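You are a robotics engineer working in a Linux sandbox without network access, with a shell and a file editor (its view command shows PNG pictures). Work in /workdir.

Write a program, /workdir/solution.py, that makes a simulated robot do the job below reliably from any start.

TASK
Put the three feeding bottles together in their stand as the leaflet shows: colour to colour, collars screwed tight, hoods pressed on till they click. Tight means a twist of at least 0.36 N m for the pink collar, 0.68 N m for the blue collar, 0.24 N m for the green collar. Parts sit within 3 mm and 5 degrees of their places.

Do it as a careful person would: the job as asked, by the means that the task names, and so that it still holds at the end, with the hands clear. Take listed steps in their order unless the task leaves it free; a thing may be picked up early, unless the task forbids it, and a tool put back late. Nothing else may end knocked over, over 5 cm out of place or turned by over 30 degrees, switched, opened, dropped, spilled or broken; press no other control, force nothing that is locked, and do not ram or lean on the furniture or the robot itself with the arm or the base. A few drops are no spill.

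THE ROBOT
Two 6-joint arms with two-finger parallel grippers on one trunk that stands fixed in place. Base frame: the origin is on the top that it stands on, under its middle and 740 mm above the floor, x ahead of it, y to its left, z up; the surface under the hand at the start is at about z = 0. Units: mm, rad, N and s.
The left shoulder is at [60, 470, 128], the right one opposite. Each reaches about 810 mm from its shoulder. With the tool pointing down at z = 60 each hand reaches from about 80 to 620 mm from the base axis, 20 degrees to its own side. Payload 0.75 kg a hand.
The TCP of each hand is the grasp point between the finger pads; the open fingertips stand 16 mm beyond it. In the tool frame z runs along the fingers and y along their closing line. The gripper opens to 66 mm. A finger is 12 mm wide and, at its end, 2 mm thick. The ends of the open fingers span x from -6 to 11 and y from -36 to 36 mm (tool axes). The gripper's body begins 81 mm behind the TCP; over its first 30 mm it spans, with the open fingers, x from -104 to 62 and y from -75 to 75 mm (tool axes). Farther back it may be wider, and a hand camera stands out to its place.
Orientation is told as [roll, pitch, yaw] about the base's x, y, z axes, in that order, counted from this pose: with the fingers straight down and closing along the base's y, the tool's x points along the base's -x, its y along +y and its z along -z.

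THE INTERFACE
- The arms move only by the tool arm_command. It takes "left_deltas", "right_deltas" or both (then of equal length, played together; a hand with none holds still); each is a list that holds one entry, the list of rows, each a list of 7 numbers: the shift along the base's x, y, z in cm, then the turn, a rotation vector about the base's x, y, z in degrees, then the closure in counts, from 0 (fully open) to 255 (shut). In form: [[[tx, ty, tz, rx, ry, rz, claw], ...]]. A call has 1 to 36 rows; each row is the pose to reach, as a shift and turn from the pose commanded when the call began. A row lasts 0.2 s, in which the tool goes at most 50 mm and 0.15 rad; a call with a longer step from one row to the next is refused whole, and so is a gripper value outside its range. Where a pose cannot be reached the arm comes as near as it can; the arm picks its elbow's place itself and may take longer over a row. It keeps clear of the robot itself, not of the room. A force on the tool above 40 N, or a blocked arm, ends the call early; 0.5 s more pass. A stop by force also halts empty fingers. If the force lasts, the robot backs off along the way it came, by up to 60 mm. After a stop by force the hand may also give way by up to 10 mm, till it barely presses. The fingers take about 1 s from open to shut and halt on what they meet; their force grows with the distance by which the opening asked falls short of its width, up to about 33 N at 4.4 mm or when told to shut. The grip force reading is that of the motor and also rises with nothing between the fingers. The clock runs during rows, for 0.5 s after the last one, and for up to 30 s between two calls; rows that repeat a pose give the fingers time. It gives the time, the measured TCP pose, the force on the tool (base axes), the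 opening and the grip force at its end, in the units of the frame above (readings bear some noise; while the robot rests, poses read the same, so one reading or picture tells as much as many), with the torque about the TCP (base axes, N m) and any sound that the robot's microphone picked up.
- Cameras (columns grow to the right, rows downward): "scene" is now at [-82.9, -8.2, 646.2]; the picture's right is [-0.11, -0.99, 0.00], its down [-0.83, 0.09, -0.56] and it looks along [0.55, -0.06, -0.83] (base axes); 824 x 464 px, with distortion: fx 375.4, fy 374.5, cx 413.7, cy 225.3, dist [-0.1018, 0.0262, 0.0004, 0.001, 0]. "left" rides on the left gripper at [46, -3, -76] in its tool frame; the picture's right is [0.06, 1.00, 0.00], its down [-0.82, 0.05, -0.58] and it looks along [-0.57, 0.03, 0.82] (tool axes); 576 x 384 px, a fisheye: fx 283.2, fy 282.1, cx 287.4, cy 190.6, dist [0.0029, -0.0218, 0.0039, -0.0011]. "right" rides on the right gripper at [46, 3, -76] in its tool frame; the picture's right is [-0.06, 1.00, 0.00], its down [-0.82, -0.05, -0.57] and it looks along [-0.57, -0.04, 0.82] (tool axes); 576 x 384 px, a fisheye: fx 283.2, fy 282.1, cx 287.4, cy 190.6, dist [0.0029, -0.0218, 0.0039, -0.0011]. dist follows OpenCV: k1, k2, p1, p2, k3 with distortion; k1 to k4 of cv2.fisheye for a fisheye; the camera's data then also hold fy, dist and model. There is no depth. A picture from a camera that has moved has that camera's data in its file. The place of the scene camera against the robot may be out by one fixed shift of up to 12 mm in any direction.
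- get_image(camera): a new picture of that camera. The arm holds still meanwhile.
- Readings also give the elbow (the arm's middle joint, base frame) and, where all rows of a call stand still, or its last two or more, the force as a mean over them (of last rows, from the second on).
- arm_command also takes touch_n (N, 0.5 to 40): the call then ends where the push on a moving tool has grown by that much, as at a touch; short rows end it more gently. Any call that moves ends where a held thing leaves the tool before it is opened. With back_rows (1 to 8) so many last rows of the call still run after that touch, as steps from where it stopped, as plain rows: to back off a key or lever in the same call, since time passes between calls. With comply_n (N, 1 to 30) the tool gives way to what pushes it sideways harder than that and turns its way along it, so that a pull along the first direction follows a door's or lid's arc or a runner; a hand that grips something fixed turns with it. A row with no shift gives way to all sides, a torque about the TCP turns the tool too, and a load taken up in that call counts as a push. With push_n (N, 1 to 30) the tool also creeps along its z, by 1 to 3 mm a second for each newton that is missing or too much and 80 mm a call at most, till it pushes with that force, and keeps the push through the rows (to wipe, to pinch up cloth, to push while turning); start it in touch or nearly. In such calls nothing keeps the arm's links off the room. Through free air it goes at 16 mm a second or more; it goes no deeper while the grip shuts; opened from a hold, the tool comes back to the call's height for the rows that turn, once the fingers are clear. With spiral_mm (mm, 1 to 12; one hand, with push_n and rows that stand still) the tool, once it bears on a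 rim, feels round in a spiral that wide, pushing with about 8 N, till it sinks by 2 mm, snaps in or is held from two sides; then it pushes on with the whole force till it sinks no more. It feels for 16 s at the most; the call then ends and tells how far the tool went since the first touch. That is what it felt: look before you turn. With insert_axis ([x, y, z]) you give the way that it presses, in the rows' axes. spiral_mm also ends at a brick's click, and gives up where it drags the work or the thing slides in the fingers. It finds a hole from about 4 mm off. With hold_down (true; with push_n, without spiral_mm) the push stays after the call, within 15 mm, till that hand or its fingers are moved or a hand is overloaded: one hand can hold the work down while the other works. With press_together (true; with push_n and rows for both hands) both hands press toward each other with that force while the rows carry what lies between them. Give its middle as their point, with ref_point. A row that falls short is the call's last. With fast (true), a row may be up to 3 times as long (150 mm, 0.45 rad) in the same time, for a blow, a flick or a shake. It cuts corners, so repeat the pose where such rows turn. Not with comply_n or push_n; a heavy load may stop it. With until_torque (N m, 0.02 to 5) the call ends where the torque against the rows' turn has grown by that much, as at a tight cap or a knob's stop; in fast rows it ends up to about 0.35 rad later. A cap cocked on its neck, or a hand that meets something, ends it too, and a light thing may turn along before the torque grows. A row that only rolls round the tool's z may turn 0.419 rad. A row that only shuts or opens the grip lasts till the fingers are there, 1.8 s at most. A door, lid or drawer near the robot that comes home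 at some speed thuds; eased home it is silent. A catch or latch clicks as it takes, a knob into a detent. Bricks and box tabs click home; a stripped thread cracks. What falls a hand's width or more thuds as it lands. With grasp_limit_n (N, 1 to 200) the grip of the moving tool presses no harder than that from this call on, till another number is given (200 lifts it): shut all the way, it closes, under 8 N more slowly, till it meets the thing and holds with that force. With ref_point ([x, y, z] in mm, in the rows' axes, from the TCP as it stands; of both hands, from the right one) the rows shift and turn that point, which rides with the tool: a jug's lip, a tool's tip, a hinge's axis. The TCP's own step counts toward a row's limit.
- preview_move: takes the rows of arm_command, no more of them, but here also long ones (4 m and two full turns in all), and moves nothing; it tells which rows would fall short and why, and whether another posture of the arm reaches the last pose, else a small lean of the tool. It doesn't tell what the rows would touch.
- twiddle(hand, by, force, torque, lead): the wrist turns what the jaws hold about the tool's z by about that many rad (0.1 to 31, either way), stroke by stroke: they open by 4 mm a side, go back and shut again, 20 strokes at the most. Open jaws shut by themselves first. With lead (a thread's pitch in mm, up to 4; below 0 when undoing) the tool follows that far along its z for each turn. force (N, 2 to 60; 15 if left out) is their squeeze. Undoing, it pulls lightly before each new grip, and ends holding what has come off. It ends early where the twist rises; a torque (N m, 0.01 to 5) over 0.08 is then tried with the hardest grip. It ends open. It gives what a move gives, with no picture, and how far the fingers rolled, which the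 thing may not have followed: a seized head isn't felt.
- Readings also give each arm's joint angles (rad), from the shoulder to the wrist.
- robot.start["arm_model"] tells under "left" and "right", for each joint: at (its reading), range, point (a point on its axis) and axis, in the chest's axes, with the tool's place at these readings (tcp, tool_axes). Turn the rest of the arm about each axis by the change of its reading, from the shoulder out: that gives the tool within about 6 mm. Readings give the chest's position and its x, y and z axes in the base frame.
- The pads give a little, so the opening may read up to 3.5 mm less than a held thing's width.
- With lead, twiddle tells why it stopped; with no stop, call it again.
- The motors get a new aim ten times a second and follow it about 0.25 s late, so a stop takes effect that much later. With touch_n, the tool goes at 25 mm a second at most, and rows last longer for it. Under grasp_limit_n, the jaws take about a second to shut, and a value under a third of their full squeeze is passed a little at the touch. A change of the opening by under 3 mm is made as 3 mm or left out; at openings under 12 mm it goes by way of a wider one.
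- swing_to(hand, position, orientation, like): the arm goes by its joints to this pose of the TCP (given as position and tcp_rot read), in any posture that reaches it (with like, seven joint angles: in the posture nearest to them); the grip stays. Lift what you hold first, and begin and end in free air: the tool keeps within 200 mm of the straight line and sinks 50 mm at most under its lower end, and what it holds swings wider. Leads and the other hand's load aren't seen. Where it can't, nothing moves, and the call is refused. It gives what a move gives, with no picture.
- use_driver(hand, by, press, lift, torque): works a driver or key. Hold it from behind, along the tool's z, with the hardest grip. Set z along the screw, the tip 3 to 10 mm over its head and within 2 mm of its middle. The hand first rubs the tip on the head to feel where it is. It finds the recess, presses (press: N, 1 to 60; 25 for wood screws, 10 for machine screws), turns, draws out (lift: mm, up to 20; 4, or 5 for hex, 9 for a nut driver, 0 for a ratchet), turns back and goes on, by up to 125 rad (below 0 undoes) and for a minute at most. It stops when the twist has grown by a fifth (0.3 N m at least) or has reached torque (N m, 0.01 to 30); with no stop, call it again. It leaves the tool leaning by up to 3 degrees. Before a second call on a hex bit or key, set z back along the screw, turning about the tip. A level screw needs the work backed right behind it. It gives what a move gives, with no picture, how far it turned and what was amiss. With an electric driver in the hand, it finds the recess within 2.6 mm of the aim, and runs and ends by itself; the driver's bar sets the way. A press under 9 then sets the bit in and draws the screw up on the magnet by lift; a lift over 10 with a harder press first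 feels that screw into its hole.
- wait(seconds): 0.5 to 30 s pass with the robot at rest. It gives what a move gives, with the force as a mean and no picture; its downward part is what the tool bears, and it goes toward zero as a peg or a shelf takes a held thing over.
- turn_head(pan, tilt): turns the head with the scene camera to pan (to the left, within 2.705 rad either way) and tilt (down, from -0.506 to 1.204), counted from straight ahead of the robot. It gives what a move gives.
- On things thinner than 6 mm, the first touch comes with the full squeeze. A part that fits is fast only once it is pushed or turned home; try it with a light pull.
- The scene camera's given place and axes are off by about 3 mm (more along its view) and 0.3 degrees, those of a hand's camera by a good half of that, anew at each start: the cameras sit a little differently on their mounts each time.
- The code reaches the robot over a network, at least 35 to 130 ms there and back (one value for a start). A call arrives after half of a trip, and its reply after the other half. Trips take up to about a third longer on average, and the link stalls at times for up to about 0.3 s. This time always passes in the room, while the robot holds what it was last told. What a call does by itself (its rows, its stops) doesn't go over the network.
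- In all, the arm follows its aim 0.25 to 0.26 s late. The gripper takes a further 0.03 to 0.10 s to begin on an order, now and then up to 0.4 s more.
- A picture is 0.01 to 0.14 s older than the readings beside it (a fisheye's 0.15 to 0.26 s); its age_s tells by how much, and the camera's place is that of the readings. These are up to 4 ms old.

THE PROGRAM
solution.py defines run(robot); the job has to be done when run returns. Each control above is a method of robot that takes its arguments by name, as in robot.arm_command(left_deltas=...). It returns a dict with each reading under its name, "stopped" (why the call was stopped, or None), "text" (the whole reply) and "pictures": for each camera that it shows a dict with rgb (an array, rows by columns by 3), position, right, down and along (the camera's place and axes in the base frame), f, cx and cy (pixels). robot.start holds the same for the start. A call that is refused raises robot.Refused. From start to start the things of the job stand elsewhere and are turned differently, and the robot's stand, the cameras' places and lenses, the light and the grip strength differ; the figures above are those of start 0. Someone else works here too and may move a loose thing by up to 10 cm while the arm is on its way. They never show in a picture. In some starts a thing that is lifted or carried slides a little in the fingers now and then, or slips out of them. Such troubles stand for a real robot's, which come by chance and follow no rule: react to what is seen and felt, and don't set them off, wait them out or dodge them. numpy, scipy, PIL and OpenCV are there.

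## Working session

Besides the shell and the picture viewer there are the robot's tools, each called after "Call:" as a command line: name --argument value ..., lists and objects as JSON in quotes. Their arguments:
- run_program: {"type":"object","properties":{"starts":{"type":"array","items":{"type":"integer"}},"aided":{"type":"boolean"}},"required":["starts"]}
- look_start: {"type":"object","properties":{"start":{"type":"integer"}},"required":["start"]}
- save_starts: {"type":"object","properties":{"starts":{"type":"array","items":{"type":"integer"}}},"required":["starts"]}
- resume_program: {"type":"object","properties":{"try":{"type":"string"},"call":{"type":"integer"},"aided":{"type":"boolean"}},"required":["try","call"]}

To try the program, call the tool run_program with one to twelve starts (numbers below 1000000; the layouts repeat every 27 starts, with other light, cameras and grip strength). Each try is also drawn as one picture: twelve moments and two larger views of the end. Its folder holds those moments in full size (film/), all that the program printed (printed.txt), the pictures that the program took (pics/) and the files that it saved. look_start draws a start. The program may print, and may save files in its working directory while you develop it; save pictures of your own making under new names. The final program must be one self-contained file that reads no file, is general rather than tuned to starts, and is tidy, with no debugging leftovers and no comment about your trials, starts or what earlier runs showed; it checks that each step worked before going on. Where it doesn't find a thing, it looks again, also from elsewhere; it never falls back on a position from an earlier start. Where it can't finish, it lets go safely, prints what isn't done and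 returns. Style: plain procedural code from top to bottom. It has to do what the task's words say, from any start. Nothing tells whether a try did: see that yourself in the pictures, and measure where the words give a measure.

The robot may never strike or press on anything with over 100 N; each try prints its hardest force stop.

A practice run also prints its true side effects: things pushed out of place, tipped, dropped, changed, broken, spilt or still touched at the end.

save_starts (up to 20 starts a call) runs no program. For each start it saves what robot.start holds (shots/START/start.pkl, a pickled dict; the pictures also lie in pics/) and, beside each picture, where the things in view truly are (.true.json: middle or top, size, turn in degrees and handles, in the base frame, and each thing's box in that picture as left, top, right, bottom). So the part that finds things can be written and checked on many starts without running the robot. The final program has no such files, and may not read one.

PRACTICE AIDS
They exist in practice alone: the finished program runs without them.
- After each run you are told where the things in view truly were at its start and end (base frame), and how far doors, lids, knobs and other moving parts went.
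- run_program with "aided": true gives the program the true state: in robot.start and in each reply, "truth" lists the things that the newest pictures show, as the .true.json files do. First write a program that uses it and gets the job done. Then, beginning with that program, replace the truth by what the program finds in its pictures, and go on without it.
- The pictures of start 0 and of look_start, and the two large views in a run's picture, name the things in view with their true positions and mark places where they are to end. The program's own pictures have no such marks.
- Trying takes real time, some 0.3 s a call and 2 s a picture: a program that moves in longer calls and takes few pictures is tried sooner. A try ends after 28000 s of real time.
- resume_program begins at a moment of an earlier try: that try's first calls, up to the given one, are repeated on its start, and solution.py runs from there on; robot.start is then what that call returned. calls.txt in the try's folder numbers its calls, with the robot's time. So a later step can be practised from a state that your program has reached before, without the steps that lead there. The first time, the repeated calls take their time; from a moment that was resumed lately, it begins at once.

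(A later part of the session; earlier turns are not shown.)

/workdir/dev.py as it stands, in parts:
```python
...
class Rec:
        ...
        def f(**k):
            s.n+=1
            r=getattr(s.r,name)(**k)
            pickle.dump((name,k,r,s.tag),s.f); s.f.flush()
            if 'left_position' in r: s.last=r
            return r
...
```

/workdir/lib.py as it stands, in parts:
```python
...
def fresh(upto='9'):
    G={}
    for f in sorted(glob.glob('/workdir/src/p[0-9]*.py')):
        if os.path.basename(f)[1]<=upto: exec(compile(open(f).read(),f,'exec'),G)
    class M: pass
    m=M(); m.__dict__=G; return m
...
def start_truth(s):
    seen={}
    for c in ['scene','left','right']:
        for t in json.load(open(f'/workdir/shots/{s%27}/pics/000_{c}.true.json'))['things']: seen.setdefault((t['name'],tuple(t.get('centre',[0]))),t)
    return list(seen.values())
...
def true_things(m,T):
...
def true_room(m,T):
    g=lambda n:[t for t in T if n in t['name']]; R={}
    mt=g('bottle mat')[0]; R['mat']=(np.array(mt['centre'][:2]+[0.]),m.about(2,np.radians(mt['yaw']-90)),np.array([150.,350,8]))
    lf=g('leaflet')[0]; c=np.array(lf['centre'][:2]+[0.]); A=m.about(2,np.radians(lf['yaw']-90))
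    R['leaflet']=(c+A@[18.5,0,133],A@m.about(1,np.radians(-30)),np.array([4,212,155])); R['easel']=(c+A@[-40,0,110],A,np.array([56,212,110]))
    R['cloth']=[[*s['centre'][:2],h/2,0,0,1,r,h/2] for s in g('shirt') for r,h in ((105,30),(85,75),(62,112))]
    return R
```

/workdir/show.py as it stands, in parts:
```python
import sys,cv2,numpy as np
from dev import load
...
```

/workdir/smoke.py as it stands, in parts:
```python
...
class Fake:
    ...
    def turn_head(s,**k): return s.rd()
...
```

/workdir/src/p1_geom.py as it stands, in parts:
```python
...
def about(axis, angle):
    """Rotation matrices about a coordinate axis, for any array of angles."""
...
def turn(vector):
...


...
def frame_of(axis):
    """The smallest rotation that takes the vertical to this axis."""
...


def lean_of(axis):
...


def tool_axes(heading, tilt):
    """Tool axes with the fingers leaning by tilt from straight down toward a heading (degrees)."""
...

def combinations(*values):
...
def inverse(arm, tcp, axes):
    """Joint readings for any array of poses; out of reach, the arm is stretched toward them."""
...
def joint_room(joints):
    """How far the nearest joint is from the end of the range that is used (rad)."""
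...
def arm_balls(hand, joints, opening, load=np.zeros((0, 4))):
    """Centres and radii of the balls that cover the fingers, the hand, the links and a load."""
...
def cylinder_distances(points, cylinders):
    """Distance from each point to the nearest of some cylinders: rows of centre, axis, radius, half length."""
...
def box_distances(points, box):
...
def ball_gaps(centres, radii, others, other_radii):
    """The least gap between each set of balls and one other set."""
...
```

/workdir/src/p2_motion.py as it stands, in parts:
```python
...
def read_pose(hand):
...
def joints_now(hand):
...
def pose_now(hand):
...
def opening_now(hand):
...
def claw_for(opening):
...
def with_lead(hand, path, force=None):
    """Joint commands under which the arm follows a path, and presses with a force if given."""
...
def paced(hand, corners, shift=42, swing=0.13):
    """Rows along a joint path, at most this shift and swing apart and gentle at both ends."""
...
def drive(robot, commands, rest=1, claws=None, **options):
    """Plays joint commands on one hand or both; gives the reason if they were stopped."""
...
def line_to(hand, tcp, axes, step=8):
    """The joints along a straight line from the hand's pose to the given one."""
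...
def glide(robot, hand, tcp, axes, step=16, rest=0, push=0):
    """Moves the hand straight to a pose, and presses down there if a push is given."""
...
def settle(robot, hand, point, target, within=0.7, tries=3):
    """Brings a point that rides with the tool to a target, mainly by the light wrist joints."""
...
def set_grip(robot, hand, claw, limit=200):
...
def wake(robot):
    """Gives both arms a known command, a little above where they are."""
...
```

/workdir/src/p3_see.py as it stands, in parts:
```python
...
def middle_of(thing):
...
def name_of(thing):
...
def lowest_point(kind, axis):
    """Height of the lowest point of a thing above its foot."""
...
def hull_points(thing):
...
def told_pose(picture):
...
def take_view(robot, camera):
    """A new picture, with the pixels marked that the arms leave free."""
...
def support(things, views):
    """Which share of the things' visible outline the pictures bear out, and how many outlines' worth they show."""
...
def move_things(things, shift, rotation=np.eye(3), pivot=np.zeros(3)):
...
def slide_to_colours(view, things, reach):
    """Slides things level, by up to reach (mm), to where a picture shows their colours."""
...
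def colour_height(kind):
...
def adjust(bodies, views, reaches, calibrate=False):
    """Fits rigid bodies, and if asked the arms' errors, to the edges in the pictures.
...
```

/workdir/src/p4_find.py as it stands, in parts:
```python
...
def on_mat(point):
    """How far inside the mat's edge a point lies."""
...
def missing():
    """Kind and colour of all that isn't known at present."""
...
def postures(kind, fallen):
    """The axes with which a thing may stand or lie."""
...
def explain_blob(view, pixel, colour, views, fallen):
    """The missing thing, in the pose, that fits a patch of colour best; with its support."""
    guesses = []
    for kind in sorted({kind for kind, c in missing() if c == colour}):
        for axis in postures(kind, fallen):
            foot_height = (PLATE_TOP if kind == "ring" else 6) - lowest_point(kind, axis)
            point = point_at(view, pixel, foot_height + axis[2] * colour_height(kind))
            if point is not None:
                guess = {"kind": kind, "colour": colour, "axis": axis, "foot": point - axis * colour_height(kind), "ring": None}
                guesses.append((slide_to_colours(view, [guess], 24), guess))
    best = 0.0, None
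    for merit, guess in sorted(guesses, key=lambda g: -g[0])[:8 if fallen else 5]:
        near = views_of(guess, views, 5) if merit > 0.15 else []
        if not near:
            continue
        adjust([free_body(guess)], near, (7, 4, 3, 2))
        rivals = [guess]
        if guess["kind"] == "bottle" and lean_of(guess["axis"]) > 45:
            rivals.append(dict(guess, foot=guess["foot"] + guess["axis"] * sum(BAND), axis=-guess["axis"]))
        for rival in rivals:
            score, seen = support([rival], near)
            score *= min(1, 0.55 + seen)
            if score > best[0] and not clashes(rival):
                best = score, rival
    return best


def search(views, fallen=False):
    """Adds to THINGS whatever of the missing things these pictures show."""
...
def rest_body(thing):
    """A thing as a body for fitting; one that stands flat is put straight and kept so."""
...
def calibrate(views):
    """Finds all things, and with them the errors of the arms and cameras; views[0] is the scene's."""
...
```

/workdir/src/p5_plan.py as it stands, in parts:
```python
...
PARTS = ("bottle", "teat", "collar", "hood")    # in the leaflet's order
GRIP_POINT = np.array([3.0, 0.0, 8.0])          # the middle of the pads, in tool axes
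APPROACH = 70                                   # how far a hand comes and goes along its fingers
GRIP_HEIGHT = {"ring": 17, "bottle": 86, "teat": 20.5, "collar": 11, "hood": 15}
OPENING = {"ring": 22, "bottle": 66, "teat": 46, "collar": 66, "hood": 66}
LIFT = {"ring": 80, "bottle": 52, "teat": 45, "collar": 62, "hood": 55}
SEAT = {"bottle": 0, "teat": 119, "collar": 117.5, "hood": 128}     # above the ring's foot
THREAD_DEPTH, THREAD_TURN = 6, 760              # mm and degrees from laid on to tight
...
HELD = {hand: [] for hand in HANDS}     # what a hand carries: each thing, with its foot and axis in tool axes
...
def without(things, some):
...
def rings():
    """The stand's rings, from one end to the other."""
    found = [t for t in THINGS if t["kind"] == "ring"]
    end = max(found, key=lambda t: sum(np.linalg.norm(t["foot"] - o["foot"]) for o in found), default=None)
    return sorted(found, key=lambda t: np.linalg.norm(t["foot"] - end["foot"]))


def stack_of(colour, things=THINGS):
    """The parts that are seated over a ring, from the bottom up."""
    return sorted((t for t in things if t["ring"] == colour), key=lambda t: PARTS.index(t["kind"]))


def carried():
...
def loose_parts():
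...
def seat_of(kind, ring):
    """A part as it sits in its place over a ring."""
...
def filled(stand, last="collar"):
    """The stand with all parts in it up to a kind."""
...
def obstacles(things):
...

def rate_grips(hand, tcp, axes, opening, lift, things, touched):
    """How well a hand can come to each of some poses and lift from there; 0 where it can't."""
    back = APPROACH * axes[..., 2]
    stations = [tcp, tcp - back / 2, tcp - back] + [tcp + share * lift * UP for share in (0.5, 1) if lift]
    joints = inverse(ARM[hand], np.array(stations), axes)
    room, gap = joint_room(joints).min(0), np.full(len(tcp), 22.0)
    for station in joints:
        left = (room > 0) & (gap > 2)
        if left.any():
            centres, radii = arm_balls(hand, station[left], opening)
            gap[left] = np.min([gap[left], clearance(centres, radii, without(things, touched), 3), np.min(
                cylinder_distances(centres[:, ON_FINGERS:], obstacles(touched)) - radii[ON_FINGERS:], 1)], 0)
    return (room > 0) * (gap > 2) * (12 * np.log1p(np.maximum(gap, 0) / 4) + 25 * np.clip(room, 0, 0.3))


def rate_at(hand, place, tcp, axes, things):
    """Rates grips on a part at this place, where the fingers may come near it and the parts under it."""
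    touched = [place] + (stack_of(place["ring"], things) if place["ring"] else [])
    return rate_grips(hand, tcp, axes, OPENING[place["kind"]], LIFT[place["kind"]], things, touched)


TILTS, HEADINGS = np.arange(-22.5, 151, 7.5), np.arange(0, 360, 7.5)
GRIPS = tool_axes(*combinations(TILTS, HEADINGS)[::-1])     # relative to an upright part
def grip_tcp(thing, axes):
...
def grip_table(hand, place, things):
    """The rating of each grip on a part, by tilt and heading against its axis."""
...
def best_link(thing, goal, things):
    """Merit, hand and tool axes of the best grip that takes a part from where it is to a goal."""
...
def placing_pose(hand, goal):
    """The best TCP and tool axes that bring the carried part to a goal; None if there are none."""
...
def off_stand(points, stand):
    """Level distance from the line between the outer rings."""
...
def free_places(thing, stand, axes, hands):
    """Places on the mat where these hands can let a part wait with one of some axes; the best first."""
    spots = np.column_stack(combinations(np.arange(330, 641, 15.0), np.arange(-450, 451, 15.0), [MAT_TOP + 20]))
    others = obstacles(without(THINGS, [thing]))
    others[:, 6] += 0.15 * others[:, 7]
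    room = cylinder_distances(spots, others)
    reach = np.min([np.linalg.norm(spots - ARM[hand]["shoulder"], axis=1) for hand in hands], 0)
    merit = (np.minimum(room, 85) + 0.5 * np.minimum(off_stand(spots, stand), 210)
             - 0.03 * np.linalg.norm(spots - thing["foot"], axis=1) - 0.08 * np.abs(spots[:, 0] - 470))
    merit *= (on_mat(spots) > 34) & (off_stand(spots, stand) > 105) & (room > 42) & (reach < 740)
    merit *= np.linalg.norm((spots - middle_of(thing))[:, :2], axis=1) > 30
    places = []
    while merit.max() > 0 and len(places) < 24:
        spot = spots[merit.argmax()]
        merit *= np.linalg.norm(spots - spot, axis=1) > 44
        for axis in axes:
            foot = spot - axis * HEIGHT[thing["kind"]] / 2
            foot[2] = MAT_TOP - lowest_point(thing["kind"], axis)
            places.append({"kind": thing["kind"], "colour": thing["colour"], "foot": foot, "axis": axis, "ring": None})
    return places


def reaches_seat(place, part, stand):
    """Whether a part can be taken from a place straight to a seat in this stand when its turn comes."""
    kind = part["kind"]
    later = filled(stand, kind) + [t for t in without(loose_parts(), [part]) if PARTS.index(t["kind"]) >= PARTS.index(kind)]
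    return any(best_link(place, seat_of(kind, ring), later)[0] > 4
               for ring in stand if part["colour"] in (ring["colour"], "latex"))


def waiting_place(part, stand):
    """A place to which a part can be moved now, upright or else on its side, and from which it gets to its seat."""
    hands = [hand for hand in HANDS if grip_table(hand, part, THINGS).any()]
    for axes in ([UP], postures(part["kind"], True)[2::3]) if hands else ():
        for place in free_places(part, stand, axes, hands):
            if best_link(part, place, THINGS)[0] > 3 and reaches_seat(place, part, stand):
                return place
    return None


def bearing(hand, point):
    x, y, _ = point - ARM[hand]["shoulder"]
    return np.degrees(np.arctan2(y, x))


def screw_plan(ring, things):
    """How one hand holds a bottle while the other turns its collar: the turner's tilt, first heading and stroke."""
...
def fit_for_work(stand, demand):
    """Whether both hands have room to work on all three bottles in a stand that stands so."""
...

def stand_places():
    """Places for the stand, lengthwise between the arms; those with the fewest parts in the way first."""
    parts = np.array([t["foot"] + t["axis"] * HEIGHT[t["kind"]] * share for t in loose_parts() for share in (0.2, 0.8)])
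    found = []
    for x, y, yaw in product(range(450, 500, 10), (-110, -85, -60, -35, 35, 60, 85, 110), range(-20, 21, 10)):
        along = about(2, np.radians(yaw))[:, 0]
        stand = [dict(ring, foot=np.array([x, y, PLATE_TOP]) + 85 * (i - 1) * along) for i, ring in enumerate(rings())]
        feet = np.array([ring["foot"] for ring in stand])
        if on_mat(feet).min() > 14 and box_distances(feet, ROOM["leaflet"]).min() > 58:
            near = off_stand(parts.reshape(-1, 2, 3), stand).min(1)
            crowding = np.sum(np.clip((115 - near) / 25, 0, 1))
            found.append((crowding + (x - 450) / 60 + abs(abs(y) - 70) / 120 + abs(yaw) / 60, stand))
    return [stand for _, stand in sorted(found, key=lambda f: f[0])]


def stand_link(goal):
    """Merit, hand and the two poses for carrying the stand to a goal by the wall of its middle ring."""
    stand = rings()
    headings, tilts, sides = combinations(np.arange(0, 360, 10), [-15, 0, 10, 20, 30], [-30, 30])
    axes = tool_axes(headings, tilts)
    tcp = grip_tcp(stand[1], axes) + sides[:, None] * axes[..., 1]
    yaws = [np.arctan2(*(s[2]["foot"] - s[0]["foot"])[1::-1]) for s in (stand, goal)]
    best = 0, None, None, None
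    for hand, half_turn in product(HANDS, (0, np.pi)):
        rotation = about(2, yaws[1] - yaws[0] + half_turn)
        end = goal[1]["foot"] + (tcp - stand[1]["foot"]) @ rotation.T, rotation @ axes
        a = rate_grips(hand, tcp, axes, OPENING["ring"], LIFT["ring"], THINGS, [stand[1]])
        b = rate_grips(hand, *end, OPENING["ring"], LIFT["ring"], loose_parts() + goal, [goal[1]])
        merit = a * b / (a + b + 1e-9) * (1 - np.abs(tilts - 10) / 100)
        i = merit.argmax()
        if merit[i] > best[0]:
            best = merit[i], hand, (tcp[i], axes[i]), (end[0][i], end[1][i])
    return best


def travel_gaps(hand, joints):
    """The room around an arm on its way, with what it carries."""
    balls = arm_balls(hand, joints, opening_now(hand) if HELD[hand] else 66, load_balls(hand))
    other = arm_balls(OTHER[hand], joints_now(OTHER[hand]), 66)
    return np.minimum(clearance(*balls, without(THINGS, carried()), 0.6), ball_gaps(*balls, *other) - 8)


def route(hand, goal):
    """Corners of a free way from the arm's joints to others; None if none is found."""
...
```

```bash
cd /workdir; python3 - <<'E'
s=open('src/p5_plan.py').read()
a=s.index('def waiting_place'); b=s.index('def bearing')
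s=s[:a]+'''def waiting_place(part, stand, lying=False):
    """A place to which a part can be moved now, upright or on its side, and from which it gets to its seat."""
    hands = [hand for hand in HANDS if grip_table(hand, part, THINGS).any()]
    axes = postures(part["kind"], True)[2::3] if lying else [UP]
    for place in free_places(part, stand, axes, hands) if hands else ():
        if best_link(part, place, THINGS)[0] > 3 and reaches_seat(place, part, stand):
            return place
    return None


'''+s[b:]
a=s.index('def stand_places'); b=s.index('def stand_link')
s=s[:a]+'''def in_the_way(part, stand):
    """Whether a part lies where the stand is to go, or couldn't be brought to its seat there."""
    return (stand[1] is not rings()[1] and off_stand(hull_points(part), stand).min() < 60) or not reaches_seat(part, part, stand)


def stand_places():
    """Places for the stand, lengthwise between the arms, each with a guess at the trouble it brings."""
    parts = np.array([[t["foot"] + t["axis"] * HEIGHT[t["kind"]] * share for share in (0.2, 0.8)] for t in loose_parts()])
    found = []
    for x, y, yaw in product((450, 462, 478, 500), (-110, -85, -60, -35, 35, 60, 85, 110), range(-30, 31, 10)):
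        feet = np.array([x, y, PLATE_TOP]) + np.outer([-85, 0, 85], about(2, np.radians(yaw))[:, 0])
        if on_mat(feet).min() > 14 and box_distances(feet, ROOM["leaflet"]).min() > 58:
            stand = [dict(ring, foot=foot) for ring, foot in zip(rings(), feet)]
            crowding = np.sum(np.clip((120 - off_stand(parts.reshape(-1, 2, 3), stand).min(1)) / 35, 0, 1))
            found.append((crowding + (x - 450) / 50 + abs(abs(feet[2, 1]) - 48) / 30 + abs(yaw) / 50, stand))
    return sorted(found, key=lambda f: f[0])


def best_stand_place():
    """The stand as it had best stand: fit for work, within reach, and with the fewest parts to move first."""
    least, best, weighed = 99, None, 0
    for guess, stand in stand_places():
        if weighed >= 8 and least < 3 or weighed >= 20 or least < 0.3 * guess:
            break
        if fit_for_work(stand, 1):
            weighed += 1
            for goal in (stand, [dict(ring, foot=other["foot"]) for ring, other in zip(stand, stand[::-1])]):
                trouble = 0.3 * guess + (0 if stand_link(goal)[0] > 5 else 7)
                for part in loose_parts():
                    if trouble < least and in_the_way(part, goal):
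                        trouble += 1 if trouble + 1 >= least or waiting_place(part, goal) else 4
                if trouble < least:
                    least, best = trouble, goal
    return best


'''+s[b:]
a=s.index('def stand_link'); b=s.index('def travel_gaps')
s=s[:a]+'''def stand_link(goal):
    """Merit, hand and the two poses for carrying the stand to a goal by the wall of its middle ring."""
    stand = rings()
    headings, tilts, sides = combinations(np.arange(0, 360, 10), [-15, 0, 10, 20, 30], [-30, 30])
    axes = tool_axes(headings, tilts)
    tcp = grip_tcp(stand[1], axes) + sides[:, None] * axes[..., 1]
    yaws = [np.arctan2(*(s[2]["foot"] - s[0]["foot"])[1::-1]) for s in (stand, goal)]
    rotation = about(2, yaws[1] - yaws[0])
    end = goal[1]["foot"] + (tcp - stand[1]["foot"]) @ rotation.T, rotation @ axes
    staying = [t for t in loose_parts() if off_stand(hull_points(t), goal).min() >= 60]
    best = 0, None, None, None
    for hand in HANDS:
        a = rate_grips(hand, tcp, axes, OPENING["ring"], LIFT["ring"], staying + stand, [stand[1]])
        b = rate_grips(hand, *end, OPENING["ring"], LIFT["ring"], staying + goal, [goal[1]])
        merit = a * b / (a + b + 1e-9) * (1 - np.abs(tilts - 10) / 100)
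        i = merit.argmax()
        if merit[i] > best[0]:
            best = merit[i], hand, (tcp[i], axes[i]), (end[0][i], end[1][i])
    return best


'''+s[b:]
s=s.replace('''    merit *= np.linalg.norm((spots - middle_of(thing))[:, :2], axis=1) > 30
''','''    merit *= (np.linalg.norm((spots - middle_of(thing))[:, :2], axis=1) > 30) & (off_stand(spots, rings()) > 105)
''')
s=s.replace('''    found = [t for t in THINGS if t["kind"] == "ring"]
    end = max(found, key=lambda t: sum(np.linalg.norm(t["foot"] - o["foot"]) for o in found), default=None)
    return sorted(found, key=lambda t: np.linalg.norm(t["foot"] - end["foot"]))
''','''    found = sorted((t for t in THINGS if t["kind"] == "ring"), key=name_of)
    if len(found) == 3:
        middle = min(found, key=lambda t: sum(np.linalg.norm(t["foot"] - o["foot"]) for o in found))
        found = without(found, [middle])
        found.insert(1, middle)
    return found
''')
open('src/p5_plan.py','w').write(s)
E
cat > tp.py <<'E'
from lib import *
np.set_printoptions(precision=0,suppress=True,linewidth=200)
for s in [int(a) for a in sys.argv[1:]] or range(27):
    m=fresh('5'); T=start_truth(s); m.THINGS[:]=true_things(m,T); m.ROOM.update(true_room(m,T)); t0=time.process_time()
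    st=m.best_stand_place()
    if st is None: print(s,'NO PLACE'); continue
    d=st[2]['foot']-st[0]['foot']; print(s,st[1]['foot'][:2],round(np.degrees(np.arctan2(d[1],d[0]))),'t %.0f'%(time.process_time()-t0),end=' ')
    for t in m.loose_parts():
      if m.in_the_way(t,st):
        p=m.waiting_place(t,st) or m.waiting_place(t,st,True); print('|',m.name_of(t),m.middle_of(t)[:2],round(m.lean_of(t['axis'])),'->',None if p is None else '%s %d'%(p['foot'][:2],round(m.lean_of(p['axis']))),end=' ')
        if p: t.update(p)
    L=m.stand_link(st); print('link %.0f'%L[0],L[1],*['%s%d/%d/%d'%(p['turner'][0],p['tilt'],p['stroke'],p['hold_merit']) if p else None for p in [m.screw_plan(r,m.filled(st)+[t for t in m.THINGS if t['kind']=='hood']) for r in st]],flush=True)
E
(timeout 570 python3 tp.py $(seq 0 13) > /tmp/a.txt &) ; timeout 570 python3 tp.py $(seq 14 26) > /tmp/b.txt; sleep 20; cat /tmp/a.txt /tmp/b.txt
```

```text
0 [450.  60.] -10 t 1 link 12 left l11/110/23 l18/110/23 l32/60/26
1 [462. -60.] 10 t 11 | latex teat [388. -49.] 0 -> [ 510. -300.] 0 link 10 right r4/110/24 r25/110/25 r32/55/25
2 [450. -85.] 20 t 7 | blue bottle [ 519. -469.] 90 -> [ 615. -330.] 0 link 8 right r4/110/19 r11/110/20 r25/60/27
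3 [450. -85.] 20 t 1 link 12 right r18/110/20 r11/110/20 r25/60/27
4 [450. -35.] -10 t 9 | green hood [367. -43.] 0 -> [ 405. -330.] 0 link 15 right r11/110/26 r25/110/25 r32/85/19
5 [ 450. -110.] 10 t 10 link 14 right r18/110/25 r4/110/24 r25/90/20
6 [462.  60.] -10 t 11 | pink collar [367.  79.] 0 -> [ 615. -150.] 0 link 12 left l4/110/24 l25/110/25 l32/55/25
7 [450.  60.] -10 t 1 link 12 left l4/110/21 l18/110/23 l32/60/26
8 [462.  60.] -10 t 20 | latex teat [561.  45.] 0 -> [ 615. -165.] 0 | pink collar [453. 132.] 0 -> [540. 240.] 0 link 10 left l32/110/23 l25/110/25 l32/55/25
9 [462. -60.] 10 t 1 link 10 right r4/110/24 r25/110/25 r32/55/25
10 [450. -85.] -170 t 14 | green collar [437. -46.] 0 -> [465. 135.] 0 link 15 right r25/70/23 r11/110/23 r4/110/24
11 [450. -35.] -10 t 1 link 15 right r32/110/28 r25/110/25 r32/85/19
12 [450. -35.] -10 t 1 link 13 right r11/110/21 r25/110/25 r32/85/19
14 [450.  60.] -10 t 1 link 15 left l18/110/24 l18/110/23 l32/60/26
15 [462. -35.] 170 t 3 link 12 right r32/65/17 r25/105/25 r18/110/28
16 [450. -35.] -10 t 3 link 13 right r32/110/28 r25/110/25 r32/85/19
17 [450. -35.] -10 t 4 link 9 left r25/110/28 r25/110/25 r32/85/19
18 [450. -35.] -10 t 1 link 15 right r18/110/24 r25/110/25 r32/85/19
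19 [450.  35.] 10 t 6 | green bottle [355.  61.] 0 -> [ 600. -150.] 0 link 8 right l18/110/27 l25/110/26 l32/85/19
20 [462.  60.] -10 t 3 link 12 left l32/110/23 l25/110/25 l32/55/25
21 [450. -35.] 170 t 2 link 13 right r32/85/19 r25/110/25 r25/110/28
22 [ 450. -110.] -160 t 8 link 15 right r25/90/24 r4/110/21 r11/110/20
23 [450.  35.] 10 t 36 | pink collar [507. 125.] 0 -> [495. 240.] 0 link 11 right l18/110/27 l25/110/26 l32/85/19
24 [450. -60.] 10 t 1 link 15 right r25/110/23 r25/110/25 r32/60/26
25 [462. -35.] -10 t 1 link 11 right r11/110/22 r25/110/25 r32/75/17
26 [462.  60.] 0 t 6 link 12 left l4/110/26 l25/110/25 l32/65/21
```

```bash
cd /workdir; sleep 15; tail -1 /tmp/a.txt
```

```text
13 [450. -85.] 20 t 7 | latex teat [353. -91.] 0 -> [ 480. -300.] 0 link 9 right r4/110/19 r18/110/18 r32/55/28
```

```bash
cd /workdir; cat > src/p6_skills.py <<'E'


# ---------------------------------------------------------------- keeping track

SURVEY = [(290, 470, 235, 0, -5), (400, 430, 225, 45, 0), (480, 340, 215, -5, 10), (400, 330, 200, 20, 28),
          (320, 290, 235, -35, -5), (520, 290, 215, -110, 8), (470, 215, 235, -140, -6), (420, 190, 215, -55, 0),
          (370, 220, 200, -80, 30)]     # x, y, z, heading and tilt for the left hand; mirrored for the right
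PARKED = (310, 440, 235, -65, 3)
WIDTH = {"ring": 4.5, "bottle": 52, "teat": 23, "collar": 54.3, "hood": 53}     # as read when gripped


class Setback(Exception):
    """A step didn't work; the job goes on from what is seen then."""


def mirrored(hand, pose):
    x, y, z, heading, tilt = pose
    side = 1 if hand == "left" else -1
    return np.array([x, side * y, z], float), tool_axes(side * heading, tilt)


def survey(robot):
    """Looks at the table from many sides, to find all things and the errors of arms and cameras."""
    READING.update(robot.start)
    for hand in HANDS:
        (tcp, axes), (place, view_axes) = read_pose(hand), told_pose(robot.start["pictures"][hand])
        MOUNT[hand] = (place - tcp) @ axes, axes.T @ view_axes
    wake(robot)
    READING.update(robot.turn_head(pan=0.0, tilt=0.9))
    views = []
    for step, poses in enumerate(zip((0, 4, 8, 7, 6, 5, 3, 2, 1), range(9))):
        goals = {hand: inverse(ARM[hand], *mirrored(hand, SURVEY[i])) for hand, i in zip(HANDS, poses)}
        drive(robot, {hand: with_lead(hand, paced(hand, [joints_now(hand), goals[hand]])) for hand in HANDS}, rest=2)
        views += [take_view(robot, camera) for camera in ("scene",) * (step < 2) + HANDS]
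    calibrate(views)


def forget(*things):
    THINGS[:] = without(THINGS, things)


def hold(hand, things):
    """Notes how things sit in a hand."""
    tcp, axes = pose_now(hand)
    HELD[hand] = [(t, (t["foot"] - tcp) @ axes, t["axis"] @ axes) for t in things]


def track_held(hand):
    tcp, axes = pose_now(hand)
    for thing, foot, axis in HELD[hand]:
        thing.update(foot=tcp + axes @ foot, axis=axes @ axis)
        if thing["kind"] == "teat":
            thing["squash"] = LEVEL - np.clip(1 - opening_now(hand) / 29, 0, 0.3) * np.outer(axes[:, 1], axes[:, 1])


def best_fit(things, views, spread, axes, guesses):
    """Fits a body from the first guess (a shift and a turn) on, till one fits well; gives the support."""
    start, best = [dict(t) for t in things], (-1, None)
    pivot = np.mean([t["foot"] + t["axis"] * GRIP_HEIGHT[t["kind"]] for t in things], 0)
    for shift, swing in guesses:
        for thing, was in zip(things, start):
            thing.update(was)
        move_things(things, np.array(shift, float), turn(np.radians(swing)), pivot)
        adjust([(things, spread, axes)], views, (5, 3, 2))
        score = support(things, views)[0]
        if score > best[0] + 0.08:
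            best = score, [dict(t) for t in things]
        if score > 0.62:
            break
    for thing, fitted in zip(things, best[1] if best[0] > 0.3 else start):
        thing.update(fitted)
    return best[0]


STAY = [((0, 0, 0), (0, 0, 0))]


def follow_stand(views, scene):
    """Fits the stand, with what is in it, to new pictures, and seeks it if it has been moved."""
    group = without([t for t in THINGS if t["kind"] == "ring" or t["ring"]], carried())
    if len(group) < 3 or support(group, views)[1] < 0.5:
        return
    spread = [2, 2, 0.2, 0.05, 0.05, 1]
    if best_fit(group, views, spread, LEVEL, STAY) > 0.45:
        return
    guesses, pivot = [], np.mean([t["foot"] for t in group], 0)
    for yaw in range(-40, 41, 5):
        moved = [dict(t) for t in group]
        move_things(moved, np.zeros(3), about(2, np.radians(yaw)), pivot)
        before, THINGS[:] = list(THINGS), without(THINGS, group) + moved
        merit = slide_to_colours(scene, moved, 120)
        THINGS[:] = before
        guesses.append((merit, (np.mean([t["foot"] for t in moved], 0) - pivot, (0, 0, yaw))))
    guesses = STAY + [guess for _, guess in sorted(guesses, key=lambda g: -g[0])[:3]]
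    if best_fit(group, views, [6, 6, 0.2, 0.05, 0.05, 4], LEVEL, guesses) < 0.3:
        if len(group) == 3:
            forget(*group)
        raise Setback("the stand isn't where it was")


def look(robot, hand):
    """Takes pictures with a hand, the head and the other hand, and follows up whatever has been moved."""
    track_held(hand)
    views = [take_view(robot, camera) for camera in (hand, "scene", OTHER[hand])]
    follow_stand(views, views[1])
    for part in loose_parts():
        score, seen = support([part], views[1:2])
        if seen > 0.25 and score > 0.55:
            part["shown"] = True
        elif seen > 0.3 and score < 0.22 and part.get("shown") and support([part], views)[0] < 0.4:
            forget(part)
            search(views, fallen=True)
    return views


# ---------------------------------------------------------------- handling things

SQUEEZE = {"ring": 200, "bottle": 200, "teat": 12, "collar": 200, "hood": 15}
CATCH = {"bottle": 22, "teat": 6, "collar": 10.5, "hood": 6}    # how far over its seat a part can hang up


def unless_stopped(reason):
    if reason:
        raise Setback(reason)


def travel(robot, hand, tcp, axes):
    """Moves a hand to a pose by a free way."""
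    goal = inverse(ARM[hand], tcp, axes)
    other = arm_balls(OTHER[hand], joints_now(OTHER[hand]), 60)
    corners = route(hand, goal) if ball_gaps(*arm_balls(hand, goal, 66), *other) > 3 else None
    if corners is None:
        raise Setback(f"no free way for the {hand} arm")
    TRIM[hand], CLAW[hand] = np.zeros(6), CLAW[hand] if HELD[hand] else 0
    unless_stopped(drive(robot, {hand: with_lead(hand, paced(hand, corners))}, rest=2))


def park(robot, hand):
    tcp, axes = mirrored(hand, PARKED)
    if np.linalg.norm(pose_now(hand)[0] - tcp) > 20:
        travel(robot, hand, tcp, axes)


def come_near(robot, hand, tcp, axes):
    """Brings a hand to where its approach to a pose begins, and looks from there."""
    travel(robot, hand, tcp - APPROACH * axes[:, 2], axes)
    return look(robot, hand)


def reach_in(robot, hand, tcp, axes, opening):
    CLAW[hand] = claw_for(opening)
    unless_stopped(glide(robot, hand, tcp, axes))
    settle(robot, hand, GRIP_POINT, tcp + axes @ GRIP_POINT, within=1.6, tries=2)


def close_on(robot, hand, kind, squeeze):
    set_grip(robot, hand, 255, squeeze)
    if abs(opening_now(hand) - WIDTH[kind]) > (4 if kind == "teat" else 3):
        set_grip(robot, hand, 255, squeeze)
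    if abs(opening_now(hand) - WIDTH[kind]) > (6 if kind == "teat" else 3.5):
        raise Setback(f"the {hand} hand didn't get hold of the {kind}")


def let_go(robot, hand, opening=66):
    """Opens a hand and draws it back along its fingers."""
    track_held(hand)
    for thing, _, _ in HELD[hand]:
        thing.pop("squash", None)
    HELD[hand] = []
    set_grip(robot, hand, claw_for(opening))
    tcp, axes = pose_now(hand)
    glide(robot, hand, tcp - APPROACH * axes[:, 2] + 2 * UP, axes, rest=1)


def check_hold(hand, view):
    """Measures how the carried part sits in the fingers; it may have slid or slipped out."""
    part, axes = HELD[hand][0][0], pose_now(hand)[1]
    if opening_now(hand) < 0.4 * WIDTH[part["kind"]]:
        raise Setback(f"the {name_of(part)} has slipped out")
    guesses = STAY + [(-drop * UP, swing * axes[:, 1]) for drop, swing in
                      ((6, 0), (0, 12), (0, -12), (12, 0), (6, 14), (6, -14), (0, 26), (0, -26), (20, 0))]
    if best_fit([part], [view], [2.5, 0.7, 2.5, 0.7, 2.5, 0.7], axes, guesses) < 0.3:
        raise Setback(f"can't see how the {name_of(part)} sits in the hand")
    hold(hand, [part])


def refit(part, views):
    """Measures a loose part from close by."""
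    if any(part is t for t in THINGS):
        was = dict(part)
        spread = np.minimum(rest_body(part)[1], [4, 4, 1.5, 3, 3, 3])
        score = best_fit([part], views, spread, LEVEL, STAY)
        if min(score, support([part], views[:1])[0]) > 0.42 and not was.get("unsure"):
            return
        forget(part)
        search(views, fallen=True)
        for found in loose_parts():
            if np.linalg.norm(middle_of(found) - views[0]["place"]) < 230:
                found["unsure"] = False
    raise Setback(f"the {name_of(part)} isn't as expected")


def pick_up(robot, hand, part, axes):
    """Takes a loose part with these tool axes and lifts it."""
    kind, axis = part["kind"], part["axis"]
    planned = grip_tcp(part, axes)
    refit(part, come_near(robot, hand, planned, axes))
    axes = turn(np.cross(axis, part["axis"])) @ axes
    tcp = grip_tcp(part, axes)
    if np.linalg.norm(tcp - planned) > 8 or not rate_at(hand, part, tcp[None], axes[None], THINGS, -1).any():
        raise Setback(f"the {name_of(part)} needs another grip")
    reach_in(robot, hand, tcp, axes, OPENING[kind])
    part["from"] = {key: part[key] for key in ("kind", "colour", "foot", "axis", "ring")}
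    close_on(robot, hand, kind, SQUEEZE[kind])
    tcp, axes = pose_now(hand)
    part["foot"] = part["foot"] + axes[:, 1] * ((tcp - grip_tcp(part, axes)) @ axes[:, 1])
    hold(hand, [part])
    unless_stopped(glide(robot, hand, tcp + LIFT[kind] * UP, axes, rest=1))
    track_held(hand)
    check_hold(hand, take_view(robot, hand))


def lower(robot, hand, goal, height, push):
    """Lowers the carried part, as it hangs, to a height over its goal; gives the height that it comes to."""
    part, foot, _ = HELD[hand][0]
    axes = pose_now(hand)[1]
    unless_stopped(glide(robot, hand, goal["foot"] + height * UP - axes @ foot, axes, step=8, push=push))
    track_held(hand)
    return part["foot"][2] - goal["foot"][2]


def wiggle(robot, hand, goal, radius):
    """Circles with a part that hangs on a rim, pressing lightly; gives the height that it comes to."""
    part, foot, _ = HELD[hand][0]
    axes = pose_now(hand)[1]
    angles = np.arange(1, 12) * np.pi / 4
    circle = np.column_stack([np.cos(angles), np.sin(angles), 0 * angles]) * np.r_[0.6, [1] * 8, 0.6, 0][:, None]
    centre = np.append(goal["foot"][:2], max(part["foot"][2] - 3, goal["foot"][2]))
    path = inverse(ARM[hand], centre + radius * circle - axes @ foot, axes)
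    unless_stopped(drive(robot, {hand: with_lead(hand, path, -3 * UP)}))
    track_held(hand)
    return part["foot"][2] - goal["foot"][2]


def insert(robot, hand, goal, aside):
    """One try at sliding the carried part into its seat, beginning a little aside; whether it went in."""
    part, foot, axis = HELD[hand][0]
    catch, axes = CATCH[part["kind"]], pose_now(hand)[1]
    axes = frame_of(axes @ axis).T @ axes
    aim = dict(goal, foot=goal["foot"] + aside)
    entry = aim["foot"] + (catch + 5) * UP
    unless_stopped(glide(robot, hand, entry - axes @ foot, axes, step=12))
    settle(robot, hand, foot, entry, within=1.0, tries=2)
    height = lower(robot, hand, aim, max(catch - 7, -1), 2)
    for radius in (2, 3.5):
        if height > catch - 3.2:
            height = wiggle(robot, hand, goal, radius)
    if 2.5 < height <= catch - 3.2:
        height = lower(robot, hand, goal, -1, 4)
    return height < 3.2


def check_seated(part, goal, views):
    """Makes sure from pictures that a part which has been let go sits straight in its seat."""
    part.update(goal)
    tipped = [(0.6 * CATCH[part["kind"]] * UP, (12 * np.cos(a), 12 * np.sin(a), 0)) for a in np.arange(6) * np.pi / 3]
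    score = best_fit([part], views, [2, 2, 2, 3, 3, 0.1], LEVEL, STAY + [(CATCH[part["kind"]] * UP, (0, 0, 0))] + tipped)
    off = part["foot"] + part["axis"] * GRIP_HEIGHT[part["kind"]] - goal["foot"] - GRIP_HEIGHT[part["kind"]] * UP
    if score > 0.35 and lean_of(part["axis"]) < 6 and abs(off[2]) < 3.5 and np.linalg.norm(off) < 6:
        part.update(goal)
        return
    part.update(ring=None, shown=False)
    if score <= 0.35:
        forget(part)
    raise Setback(f"the {name_of(part)} doesn't sit right")


def hover_over(robot, hand, goal):
    """Carries the part to above its goal, also if the stand is moved meanwhile; gives the goal as it then is."""
    for _ in range(4):
        pose = placing_pose(hand, goal)
        if pose is None:
            break
        travel(robot, hand, pose[0] + LIFT[goal["kind"]] * UP, pose[1])
        check_hold(hand, look(robot, hand)[0])
        part = HELD[hand][0][0]
        if goal["ring"]:
            goal = seat_of(goal["kind"], ring_of(goal["ring"]))
        if np.linalg.norm((part["foot"] - goal["foot"])[:2]) < 10 and part["axis"] @ goal["axis"] > 0.99:
            return goal
    raise Setback(f"can't bring the {goal['kind']} to its place")


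def put_down(robot, hand, goal):
    """Sets the carried part down at a place on the table or into its seat."""
    part = HELD[hand][0][0]
    goal = hover_over(robot, hand, goal)
    if not goal["ring"]:
        lower(robot, hand, goal, 0, 2)
        let_go(robot, hand, OPENING[part["kind"]])
        part.update(goal, shown=False)
        return refit(part, look(robot, hand))
    for aside in ((0, 0, 0), (0, 0, 0), (2.5, 0, 0), (-1.3, 2.2, 0), (-1.3, -2.2, 0), None):
        if aside is None:
            raise Setback(f"the {name_of(part)} doesn't go into its seat")
        if insert(robot, hand, goal, np.array(aside)):
            break
        tcp, axes = pose_now(hand)
        unless_stopped(glide(robot, hand, tcp + 25 * UP, axes, rest=1))
        check_hold(hand, look(robot, hand)[0])
        goal = seat_of(goal["kind"], ring_of(goal["ring"]))
    let_go(robot, hand, OPENING[part["kind"]])
    part.update(goal)
    views = look(robot, hand)
    check_seated(part, seat_of(goal["kind"], ring_of(goal["ring"])), views)


def transfer(robot, part, goal):
    merit, hand, axes = best_link(part, goal, THINGS)
    park(robot, OTHER[hand])
    pick_up(robot, hand, part, axes)
    put_down(robot, hand, goal)


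def carry_stand(robot, goal):
    """Takes the empty stand by the wall of its middle ring and sets it down elsewhere."""
    merit, hand, start, end = stand_link(goal)
    if not merit:
        raise Setback("no grip on the stand")
    stand = rings()
    before = stand[1]["foot"]
    park(robot, OTHER[hand])
    come_near(robot, hand, *start)
    shift = stand[1]["foot"] - before
    if np.linalg.norm(shift) > 6:
        raise Setback("the stand has been moved")
    reach_in(robot, hand, start[0] + shift, start[1], OPENING["ring"])
    close_on(robot, hand, "ring", SQUEEZE["ring"])
    hold(hand, stand)
    unless_stopped(glide(robot, hand, start[0] + LIFT["ring"] * UP, start[1], force=3 * UP))
    travel(robot, hand, end[0] + LIFT["ring"] * UP, end[1])
    look(robot, hand)
    if any(off_stand(hull_points(part), goal).min() < 52 for part in loose_parts()):
        travel(robot, hand, start[0] + LIFT["ring"] * UP, start[1])
        end = start
    unless_stopped(glide(robot, hand, *end, step=12, push=1))
    let_go(robot, hand, OPENING["ring"])
    for ring in stand:
        ring.update(foot=np.append(ring["foot"][:2], PLATE_TOP), axis=UP)
    views = look(robot, hand)
    adjust([rest_body(ring) for ring in stand], views, (3, 2))


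# ---------------------------------------------------------------- screwing and pressing

TIGHT = {"pink": 0.36, "blue": 0.68, "green": 0.24}     # N m
SCREW_PUSH = 20     # N; without it the thread jams before the collar is down


def heading_now(hand, near):
    across = pose_now(hand)[1][:, 1]
    return near + (np.degrees(np.arctan2(-across[0], across[1])) - near + 180) % 360 - 180


def twist_on(hand, ring):
    """The torque about a bottle's axis with which a hand is pushed anticlockwise."""
    lever = (pose_now(hand)[0] - ring["foot"]) / 1000
    return READING[hand + "_ft_torque"][2] + np.cross(lever, READING[hand + "_force"])[2]


def around_collar(plan, collar, headings, pushes):
    """Commands that take the turning hand through some headings about a collar, pressing down on it."""
    axes = tool_axes(np.array(headings, float), plan["tilt"])
    joints = inverse(ARM[plan["turner"]], grip_tcp(collar, axes), axes)
    return {plan["turner"]: with_lead(plan["turner"], joints, -np.outer(pushes + np.zeros(len(joints)), UP))}


def screw_stroke(robot, plan, collar):
    """Turns the gripped collar clockwise through one stroke, or till it is tight; gives the heading reached."""
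    hand, need = plan["turner"], TIGHT[collar["colour"]]
    heading, last = plan["first"], plan["first"] - plan["stroke"]
    unless_stopped(drive(robot, around_collar(plan, collar, [heading] * 2, np.array([0.5, 1]) * SCREW_PUSH), rest=0))
    while heading > last - 8 * bool(collar["wary"]) + 0.1:
        if collar["wary"]:
            heading -= 2.5
            unless_stopped(drive(robot, around_collar(plan, collar, [heading], SCREW_PUSH)))
        else:
            headings = np.linspace(heading, last, int((heading - last) / 4.5) + 2)[1:]
            heading = last
            if drive(robot, around_collar(plan, collar, headings, SCREW_PUSH), rest=0, until_torque=0.2):
                heading, collar["wary"] = heading_now(hand, last), 6
                continue
        own = twist_on(hand, collar)
        twist = (own - twist_on(OTHER[hand], collar)) / 2
        collar["twist"] = max(twist, collar.get("twist", 0))
        if twist >= need + 0.15 and own >= need + 0.18:
            collar["tight"] = True
            break
        collar["wary"] = 4 if twist > 0.25 else max(collar["wary"] - 1, 0)
    return heading


def screw_collar(robot, ring, plan):
    """Holds a bottle with one hand and screws its collar tight with the other."""
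    turner, holder = plan["turner"], OTHER[plan["turner"]]
    collar, before = stack_of(ring["colour"])[2], ring["foot"]
    hold_offset = plan["hold_height"] * UP - plan["hold_axes"] @ GRIP_POINT
    axes = tool_axes(plan["first"], plan["tilt"])
    park(robot, turner)
    come_near(robot, holder, ring["foot"] + hold_offset, plan["hold_axes"])
    if np.linalg.norm(ring["foot"] - before) > 6:
        raise Setback("the stand has been moved")
    reach_in(robot, holder, ring["foot"] + hold_offset, plan["hold_axes"], 66)
    close_on(robot, holder, "bottle", 200)
    come_near(robot, turner, grip_tcp(collar, axes), axes)
    reach_in(robot, turner, grip_tcp(collar, axes), axes, 66)
    collar.setdefault("turned", 0)
    collar["wary"] = 0
    while not collar.get("tight"):
        if collar["turned"] > 2.5 * THREAD_TURN:
            collar["turned"] = 0
            raise Setback(f"the {name_of(collar)} doesn't get tight")
        close_on(robot, turner, "collar", 200)
        heading = screw_stroke(robot, plan, collar)
        collar["turned"] += plan["first"] - heading_now(turner, heading)
        sunk = THREAD_DEPTH * min(collar["turned"] / THREAD_TURN, 1)
        collar["foot"] = np.append(collar["foot"][:2], ring["foot"][2] + SEAT["collar"] - sunk)
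        heading -= 2 * bool(collar["wary"])
        back = np.linspace(heading, plan["first"], int((plan["first"] - heading) / 7) + 2)[1:]
        headings = [heading] * 5 + ([] if collar.get("tight") else list(back))
        pushes, claws = np.zeros(len(headings)), np.zeros(len(headings))
        pushes[0], claws[:2] = SCREW_PUSH / 2, 255
        unless_stopped(drive(robot, around_collar(plan, collar, headings, pushes), rest=0, claws=claws))
    let_go(robot, turner)
    let_go(robot, holder)
    park(robot, turner)
    look(robot, holder)


def heard_click():
    return any(word in sound for sound in SOUNDS for word in ("snap", "click"))


def press_hood(robot, hood):
    """Grips a hood that has been laid on and presses it down, harder and harder, till it clicks."""
    tilts, headings = combinations(TILTS, HEADINGS)
    choices = []
    for hand in HANDS:
        aslant = np.abs(np.sin(np.radians(headings - bearing(hand, hood["foot"]))))
        merit = grip_table(hand, hood, THINGS).ravel() * np.exp(-np.abs(tilts) * (1 + 2 * aslant) / 70)
        choices.append((merit.max(), hand, GRIPS[merit.argmax()]))
    merit, hand, axes = max(choices, key=lambda c: c[0])
    if not merit:
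        raise Setback(f"no grip on the {name_of(hood)}")
    before = hood["foot"]
    park(robot, OTHER[hand])
    come_near(robot, hand, grip_tcp(hood, axes), axes)
    if np.linalg.norm(hood["foot"] - before) > 6:
        raise Setback("the stand has been moved")
    reach_in(robot, hand, grip_tcp(hood, axes), axes, 66)
    close_on(robot, hand, "hood", 24 + 5 * hood.get("presses", 0))
    hood["presses"] = hood.get("presses", 0) + 1
    SOUNDS.clear()
    joints = joints_now(hand)[None]
    for push in (10, 17, 23, 28, 33, 38, 44):
        if drive(robot, {hand: with_lead(hand, joints, -push * UP)}) or heard_click():
            break
    hood["clicked"] = heard_click()
    drive(robot, {hand: with_lead(hand, joints.repeat(2, 0), np.outer([-8, 0], UP))}, rest=0)
    let_go(robot, hand)
    look(robot, hand)
    if not hood["clicked"]:
        raise Setback(f"the {name_of(hood)} hasn't clicked")
E
cat > src/p7_job.py <<'E'


# ---------------------------------------------------------------- the job

NOT_FOUND = []      # what was still missing after the last look around


def look_around(robot):
    """Looks for what is missing, with the head and then from place after place with the hands."""
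    for hand in HANDS:
        park(robot, hand)
    views = [take_view(robot, camera) for camera in ("scene",) + HANDS]
    search(views, fallen=True)
    for i, hand in product((4, 7, 2, 5, 1, 0, 3, 6), HANDS):
        pose = mirrored(hand, SURVEY[i])
        if missing() and travel_gaps(hand, inverse(ARM[hand], *pose)) > 15:
            travel(robot, hand, *pose)
            views = views[:1] + views[-2:] + [take_view(robot, hand)]
            search(views[::-1], fallen=True)
    NOT_FOUND[:] = missing()


def recover(robot):
    """Frees the hands after a setback: what is still held is set down, and the arms go back."""
    for hand in sorted(HANDS, key=lambda h: -pose_now(h)[0][2]):
        held = [thing for thing, _, _ in HELD[hand]]
        if held and opening_now(hand) < 0.4 * WIDTH[held[0]["kind"]]:
            HELD[hand] = []
            forget(*held)
            READING.update(robot.wait(seconds=2))
        elif held:
            try:
                track_held(hand)
                part = held[0]
                places = [part["from"]] + free_places(part, rings(), [UP], [hand]) if len(held) == 1 else []
                place = next((p for p in places if placing_pose(hand, p) and is_vacant(p)), None)
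                if place:
                    put_down(robot, hand, place)
            except Setback as setback:
                print("Setback:", setback)
        if HELD[hand]:
            tcp, axes = pose_now(hand)
            track_held(hand)
            drop = min(t["foot"][2] + lowest_point(t["kind"], t["axis"]) for t in held) - MAT_TOP
            drive(robot, {hand: with_lead(hand, paced(hand, line_to(hand, tcp - drop * UP, axes), 8))}, touch_n=5)
            forget(*held)
        if CLAW[hand] > 0 or travel_gaps(hand, joints_now(hand)) < 5:
            let_go(robot, hand, min(opening_now(hand) + 20, 66))


def persist(robot, step, *arguments):
    """Carries out a step, trying again after setbacks."""
    for _ in range(7):
        try:
            if missing() != NOT_FOUND:
                look_around(robot)
            if len(rings()) == 3:
                step(robot, *arguments)
            return
        except (Setback, robot.Refused) as setback:
            print("Setback:", setback)
            recover(robot)


def move_aside(robot, part, stand):
    """Moves a part, or else a neighbour that hems it in, to a place where it can wait; whether it could."""
    nearest = sorted(loose_parts(), key=lambda t: np.linalg.norm(middle_of(t) - middle_of(part)))
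    neighbours = [t for t in nearest[1:3] if np.linalg.norm(middle_of(t) - middle_of(part)) < 140]
    for thing, lying in [(part, False)] + [(t, False) for t in neighbours] + [(part, True)]:
        place = waiting_place(thing, stand, lying) if thing.get("moves", 0) < 3 else None
        if place:
            thing["moves"] = thing.get("moves", 0) + 1
            transfer(robot, thing, place)
            return True
    return False


def set_up_stand(robot):
    """Puts the empty stand where both hands can work on all three bottles, and clears its surroundings."""
    if any(thing["ring"] for thing in THINGS):
        return
    goal = None if fit_for_work(rings(), 0.6) else best_stand_place()
    if goal:
        for part in loose_parts():
            if in_the_way(part, goal):
                move_aside(robot, part, goal)
        if any(off_stand(hull_points(part), goal).min() < 55 for part in loose_parts()):
            raise Setback("the stand's new place isn't clear")
        carry_stand(robot, goal)
        if not fit_for_work(rings(), 0.6):
            raise Setback("the stand doesn't stand well")
    for part in loose_parts():
        if in_the_way(part, rings()):
            move_aside(robot, part, rings())


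def seat_part(robot, kind, colour):
    """Puts the part of a kind into its seat over the ring of a colour, if it is that part's turn there."""
    stack = stack_of(colour)
    if len(stack) != PARTS.index(kind) or (kind == "hood" and not stack[2].get("tight")):
        return
    for _ in range(4):
        goal = seat_of(kind, ring_of(colour))
        parts = [t for t in loose_parts() if (t["kind"], t["colour"]) == (kind, goal["colour"])]
        if not parts:
            return
        merits = [best_link(part, goal, THINGS)[0] for part in parts]
        part = parts[np.argmax(merits)]
        if max(merits) > 0:
            SOUNDS.clear()
            transfer(robot, part, goal)
            part["clicked"] = kind == "hood" and heard_click()
            return
        if not move_aside(robot, part, rings()):
            return


def tighten(robot, colour):
    """Screws a collar tight, after moving aside any part that would be in the hands' way."""
    stack, ring = stack_of(colour), ring_of(colour)
    if len(stack) != 3 or stack[2].get("tight"):
        return
    plan, unhindered = screw_plan(ring, THINGS), screw_plan(ring, without(THINGS, loose_parts()))
    if unhindered and (not plan or plan["hold_merit"] < 0.5 * unhindered["hold_merit"]):
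        wrist = ring["foot"] - 120 * unhindered["hold_axes"][:, 2]
        if move_aside(robot, min(loose_parts(), key=lambda t: np.linalg.norm(middle_of(t) - wrist)), rings()):
            plan = screw_plan(ring, THINGS)
    if not plan:
        raise Setback(f"no room to screw the {colour} collar")
    screw_collar(robot, ring, plan)


def click_hood(robot, colour):
    stack = stack_of(colour)
    if len(stack) == 4 and not stack[3].get("clicked") and stack[3].get("presses", 0) < 3:
        press_hood(robot, stack[3])


def left_to_do():
    undone = []
    for colour in COLOURS:
        stack = stack_of(colour)
        undone += [f"the {kind} of the {colour} bottle isn't in place" for kind in PARTS[len(stack):]]
        undone += [f"the {name_of(t)} isn't {state}" for t in stack
                   for kind, state in (("collar", "tight"), ("hood", "clicked")) if t["kind"] == kind and not t.get(state)]
    return undone


def run(robot):
    survey(robot)
    persist(robot, set_up_stand)
    for _ in range(2):
        for kind, _, colour in product(PARTS[:3], range(2), COLOURS):
            persist(robot, seat_part, kind, colour)
        for colour in COLOURS:
            persist(robot, tighten, colour)
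        for _, colour in product(range(2), COLOURS):
            persist(robot, seat_part, "hood", colour)
            persist(robot, click_hood, colour)
        if left_to_do() and missing():
            NOT_FOUND.clear()
    for hand in HANDS:
        persist(robot, park, hand)
    for undone in left_to_do():
        print("Not done:", undone)
E
python3 - <<'E'
s=open('/workdir/src/p5_plan.py').read()
s=s.replace('''def stack_of(colour''','''def ring_of(colour):
    return next(ring for ring in rings() if ring["colour"] == colour)


def stack_of(colour''')
s=s.replace("def rate_grips(hand, tcp, axes, opening, lift, things, touched):","def rate_grips(hand, tcp, axes, opening, lift, things, touched, least=2):")
s=s.replace("left = (room > 0) & (gap > 2)","left = (room > 0) & (gap > least)")
s=s.replace("room, gap = joint_room(joints).min(0), np.full(len(tcp), 22.0)","room, gap = joint_room(joints).min(0) + 0.01 * (2 - least), np.full(len(tcp), 22.0)")
s=s.replace("return (room > 0) * (gap > 2) *","return (room > 0) * (gap > least) *")
s=s.replace("def rate_at(hand, place, tcp, axes, things):","def rate_at(hand, place, tcp, axes, things, least=2):")
s=s.replace('LIFT[place["kind"]], things, touched)','LIFT[place["kind"]], things, touched, least)')
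s=s.replace('''def reaches_seat(''','''def is_vacant(place):
    return cylinder_distances(hull_points(place), obstacles(without(THINGS, carried()))).min() > 4


def reaches_seat(''')
open('/workdir/src/p5_plan.py','w').write(s)
s=open('/workdir/src/p6_skills.py').read()
s=s.replace('start[1], force=3 * UP))','start[1]))')
open('/workdir/src/p6_skills.py','w').write(s)
s=open('/workdir/src/p4_find.py').read()
s=s.replace('''"foot": point - axis * colour_height(kind), "ring": None}''','''"foot": point - axis * colour_height(kind),
                         "ring": None, "unsure": fallen and kind != "ring"}''')
open('/workdir/src/p4_find.py','w').write(s)
E
```

```text
(no output)
```

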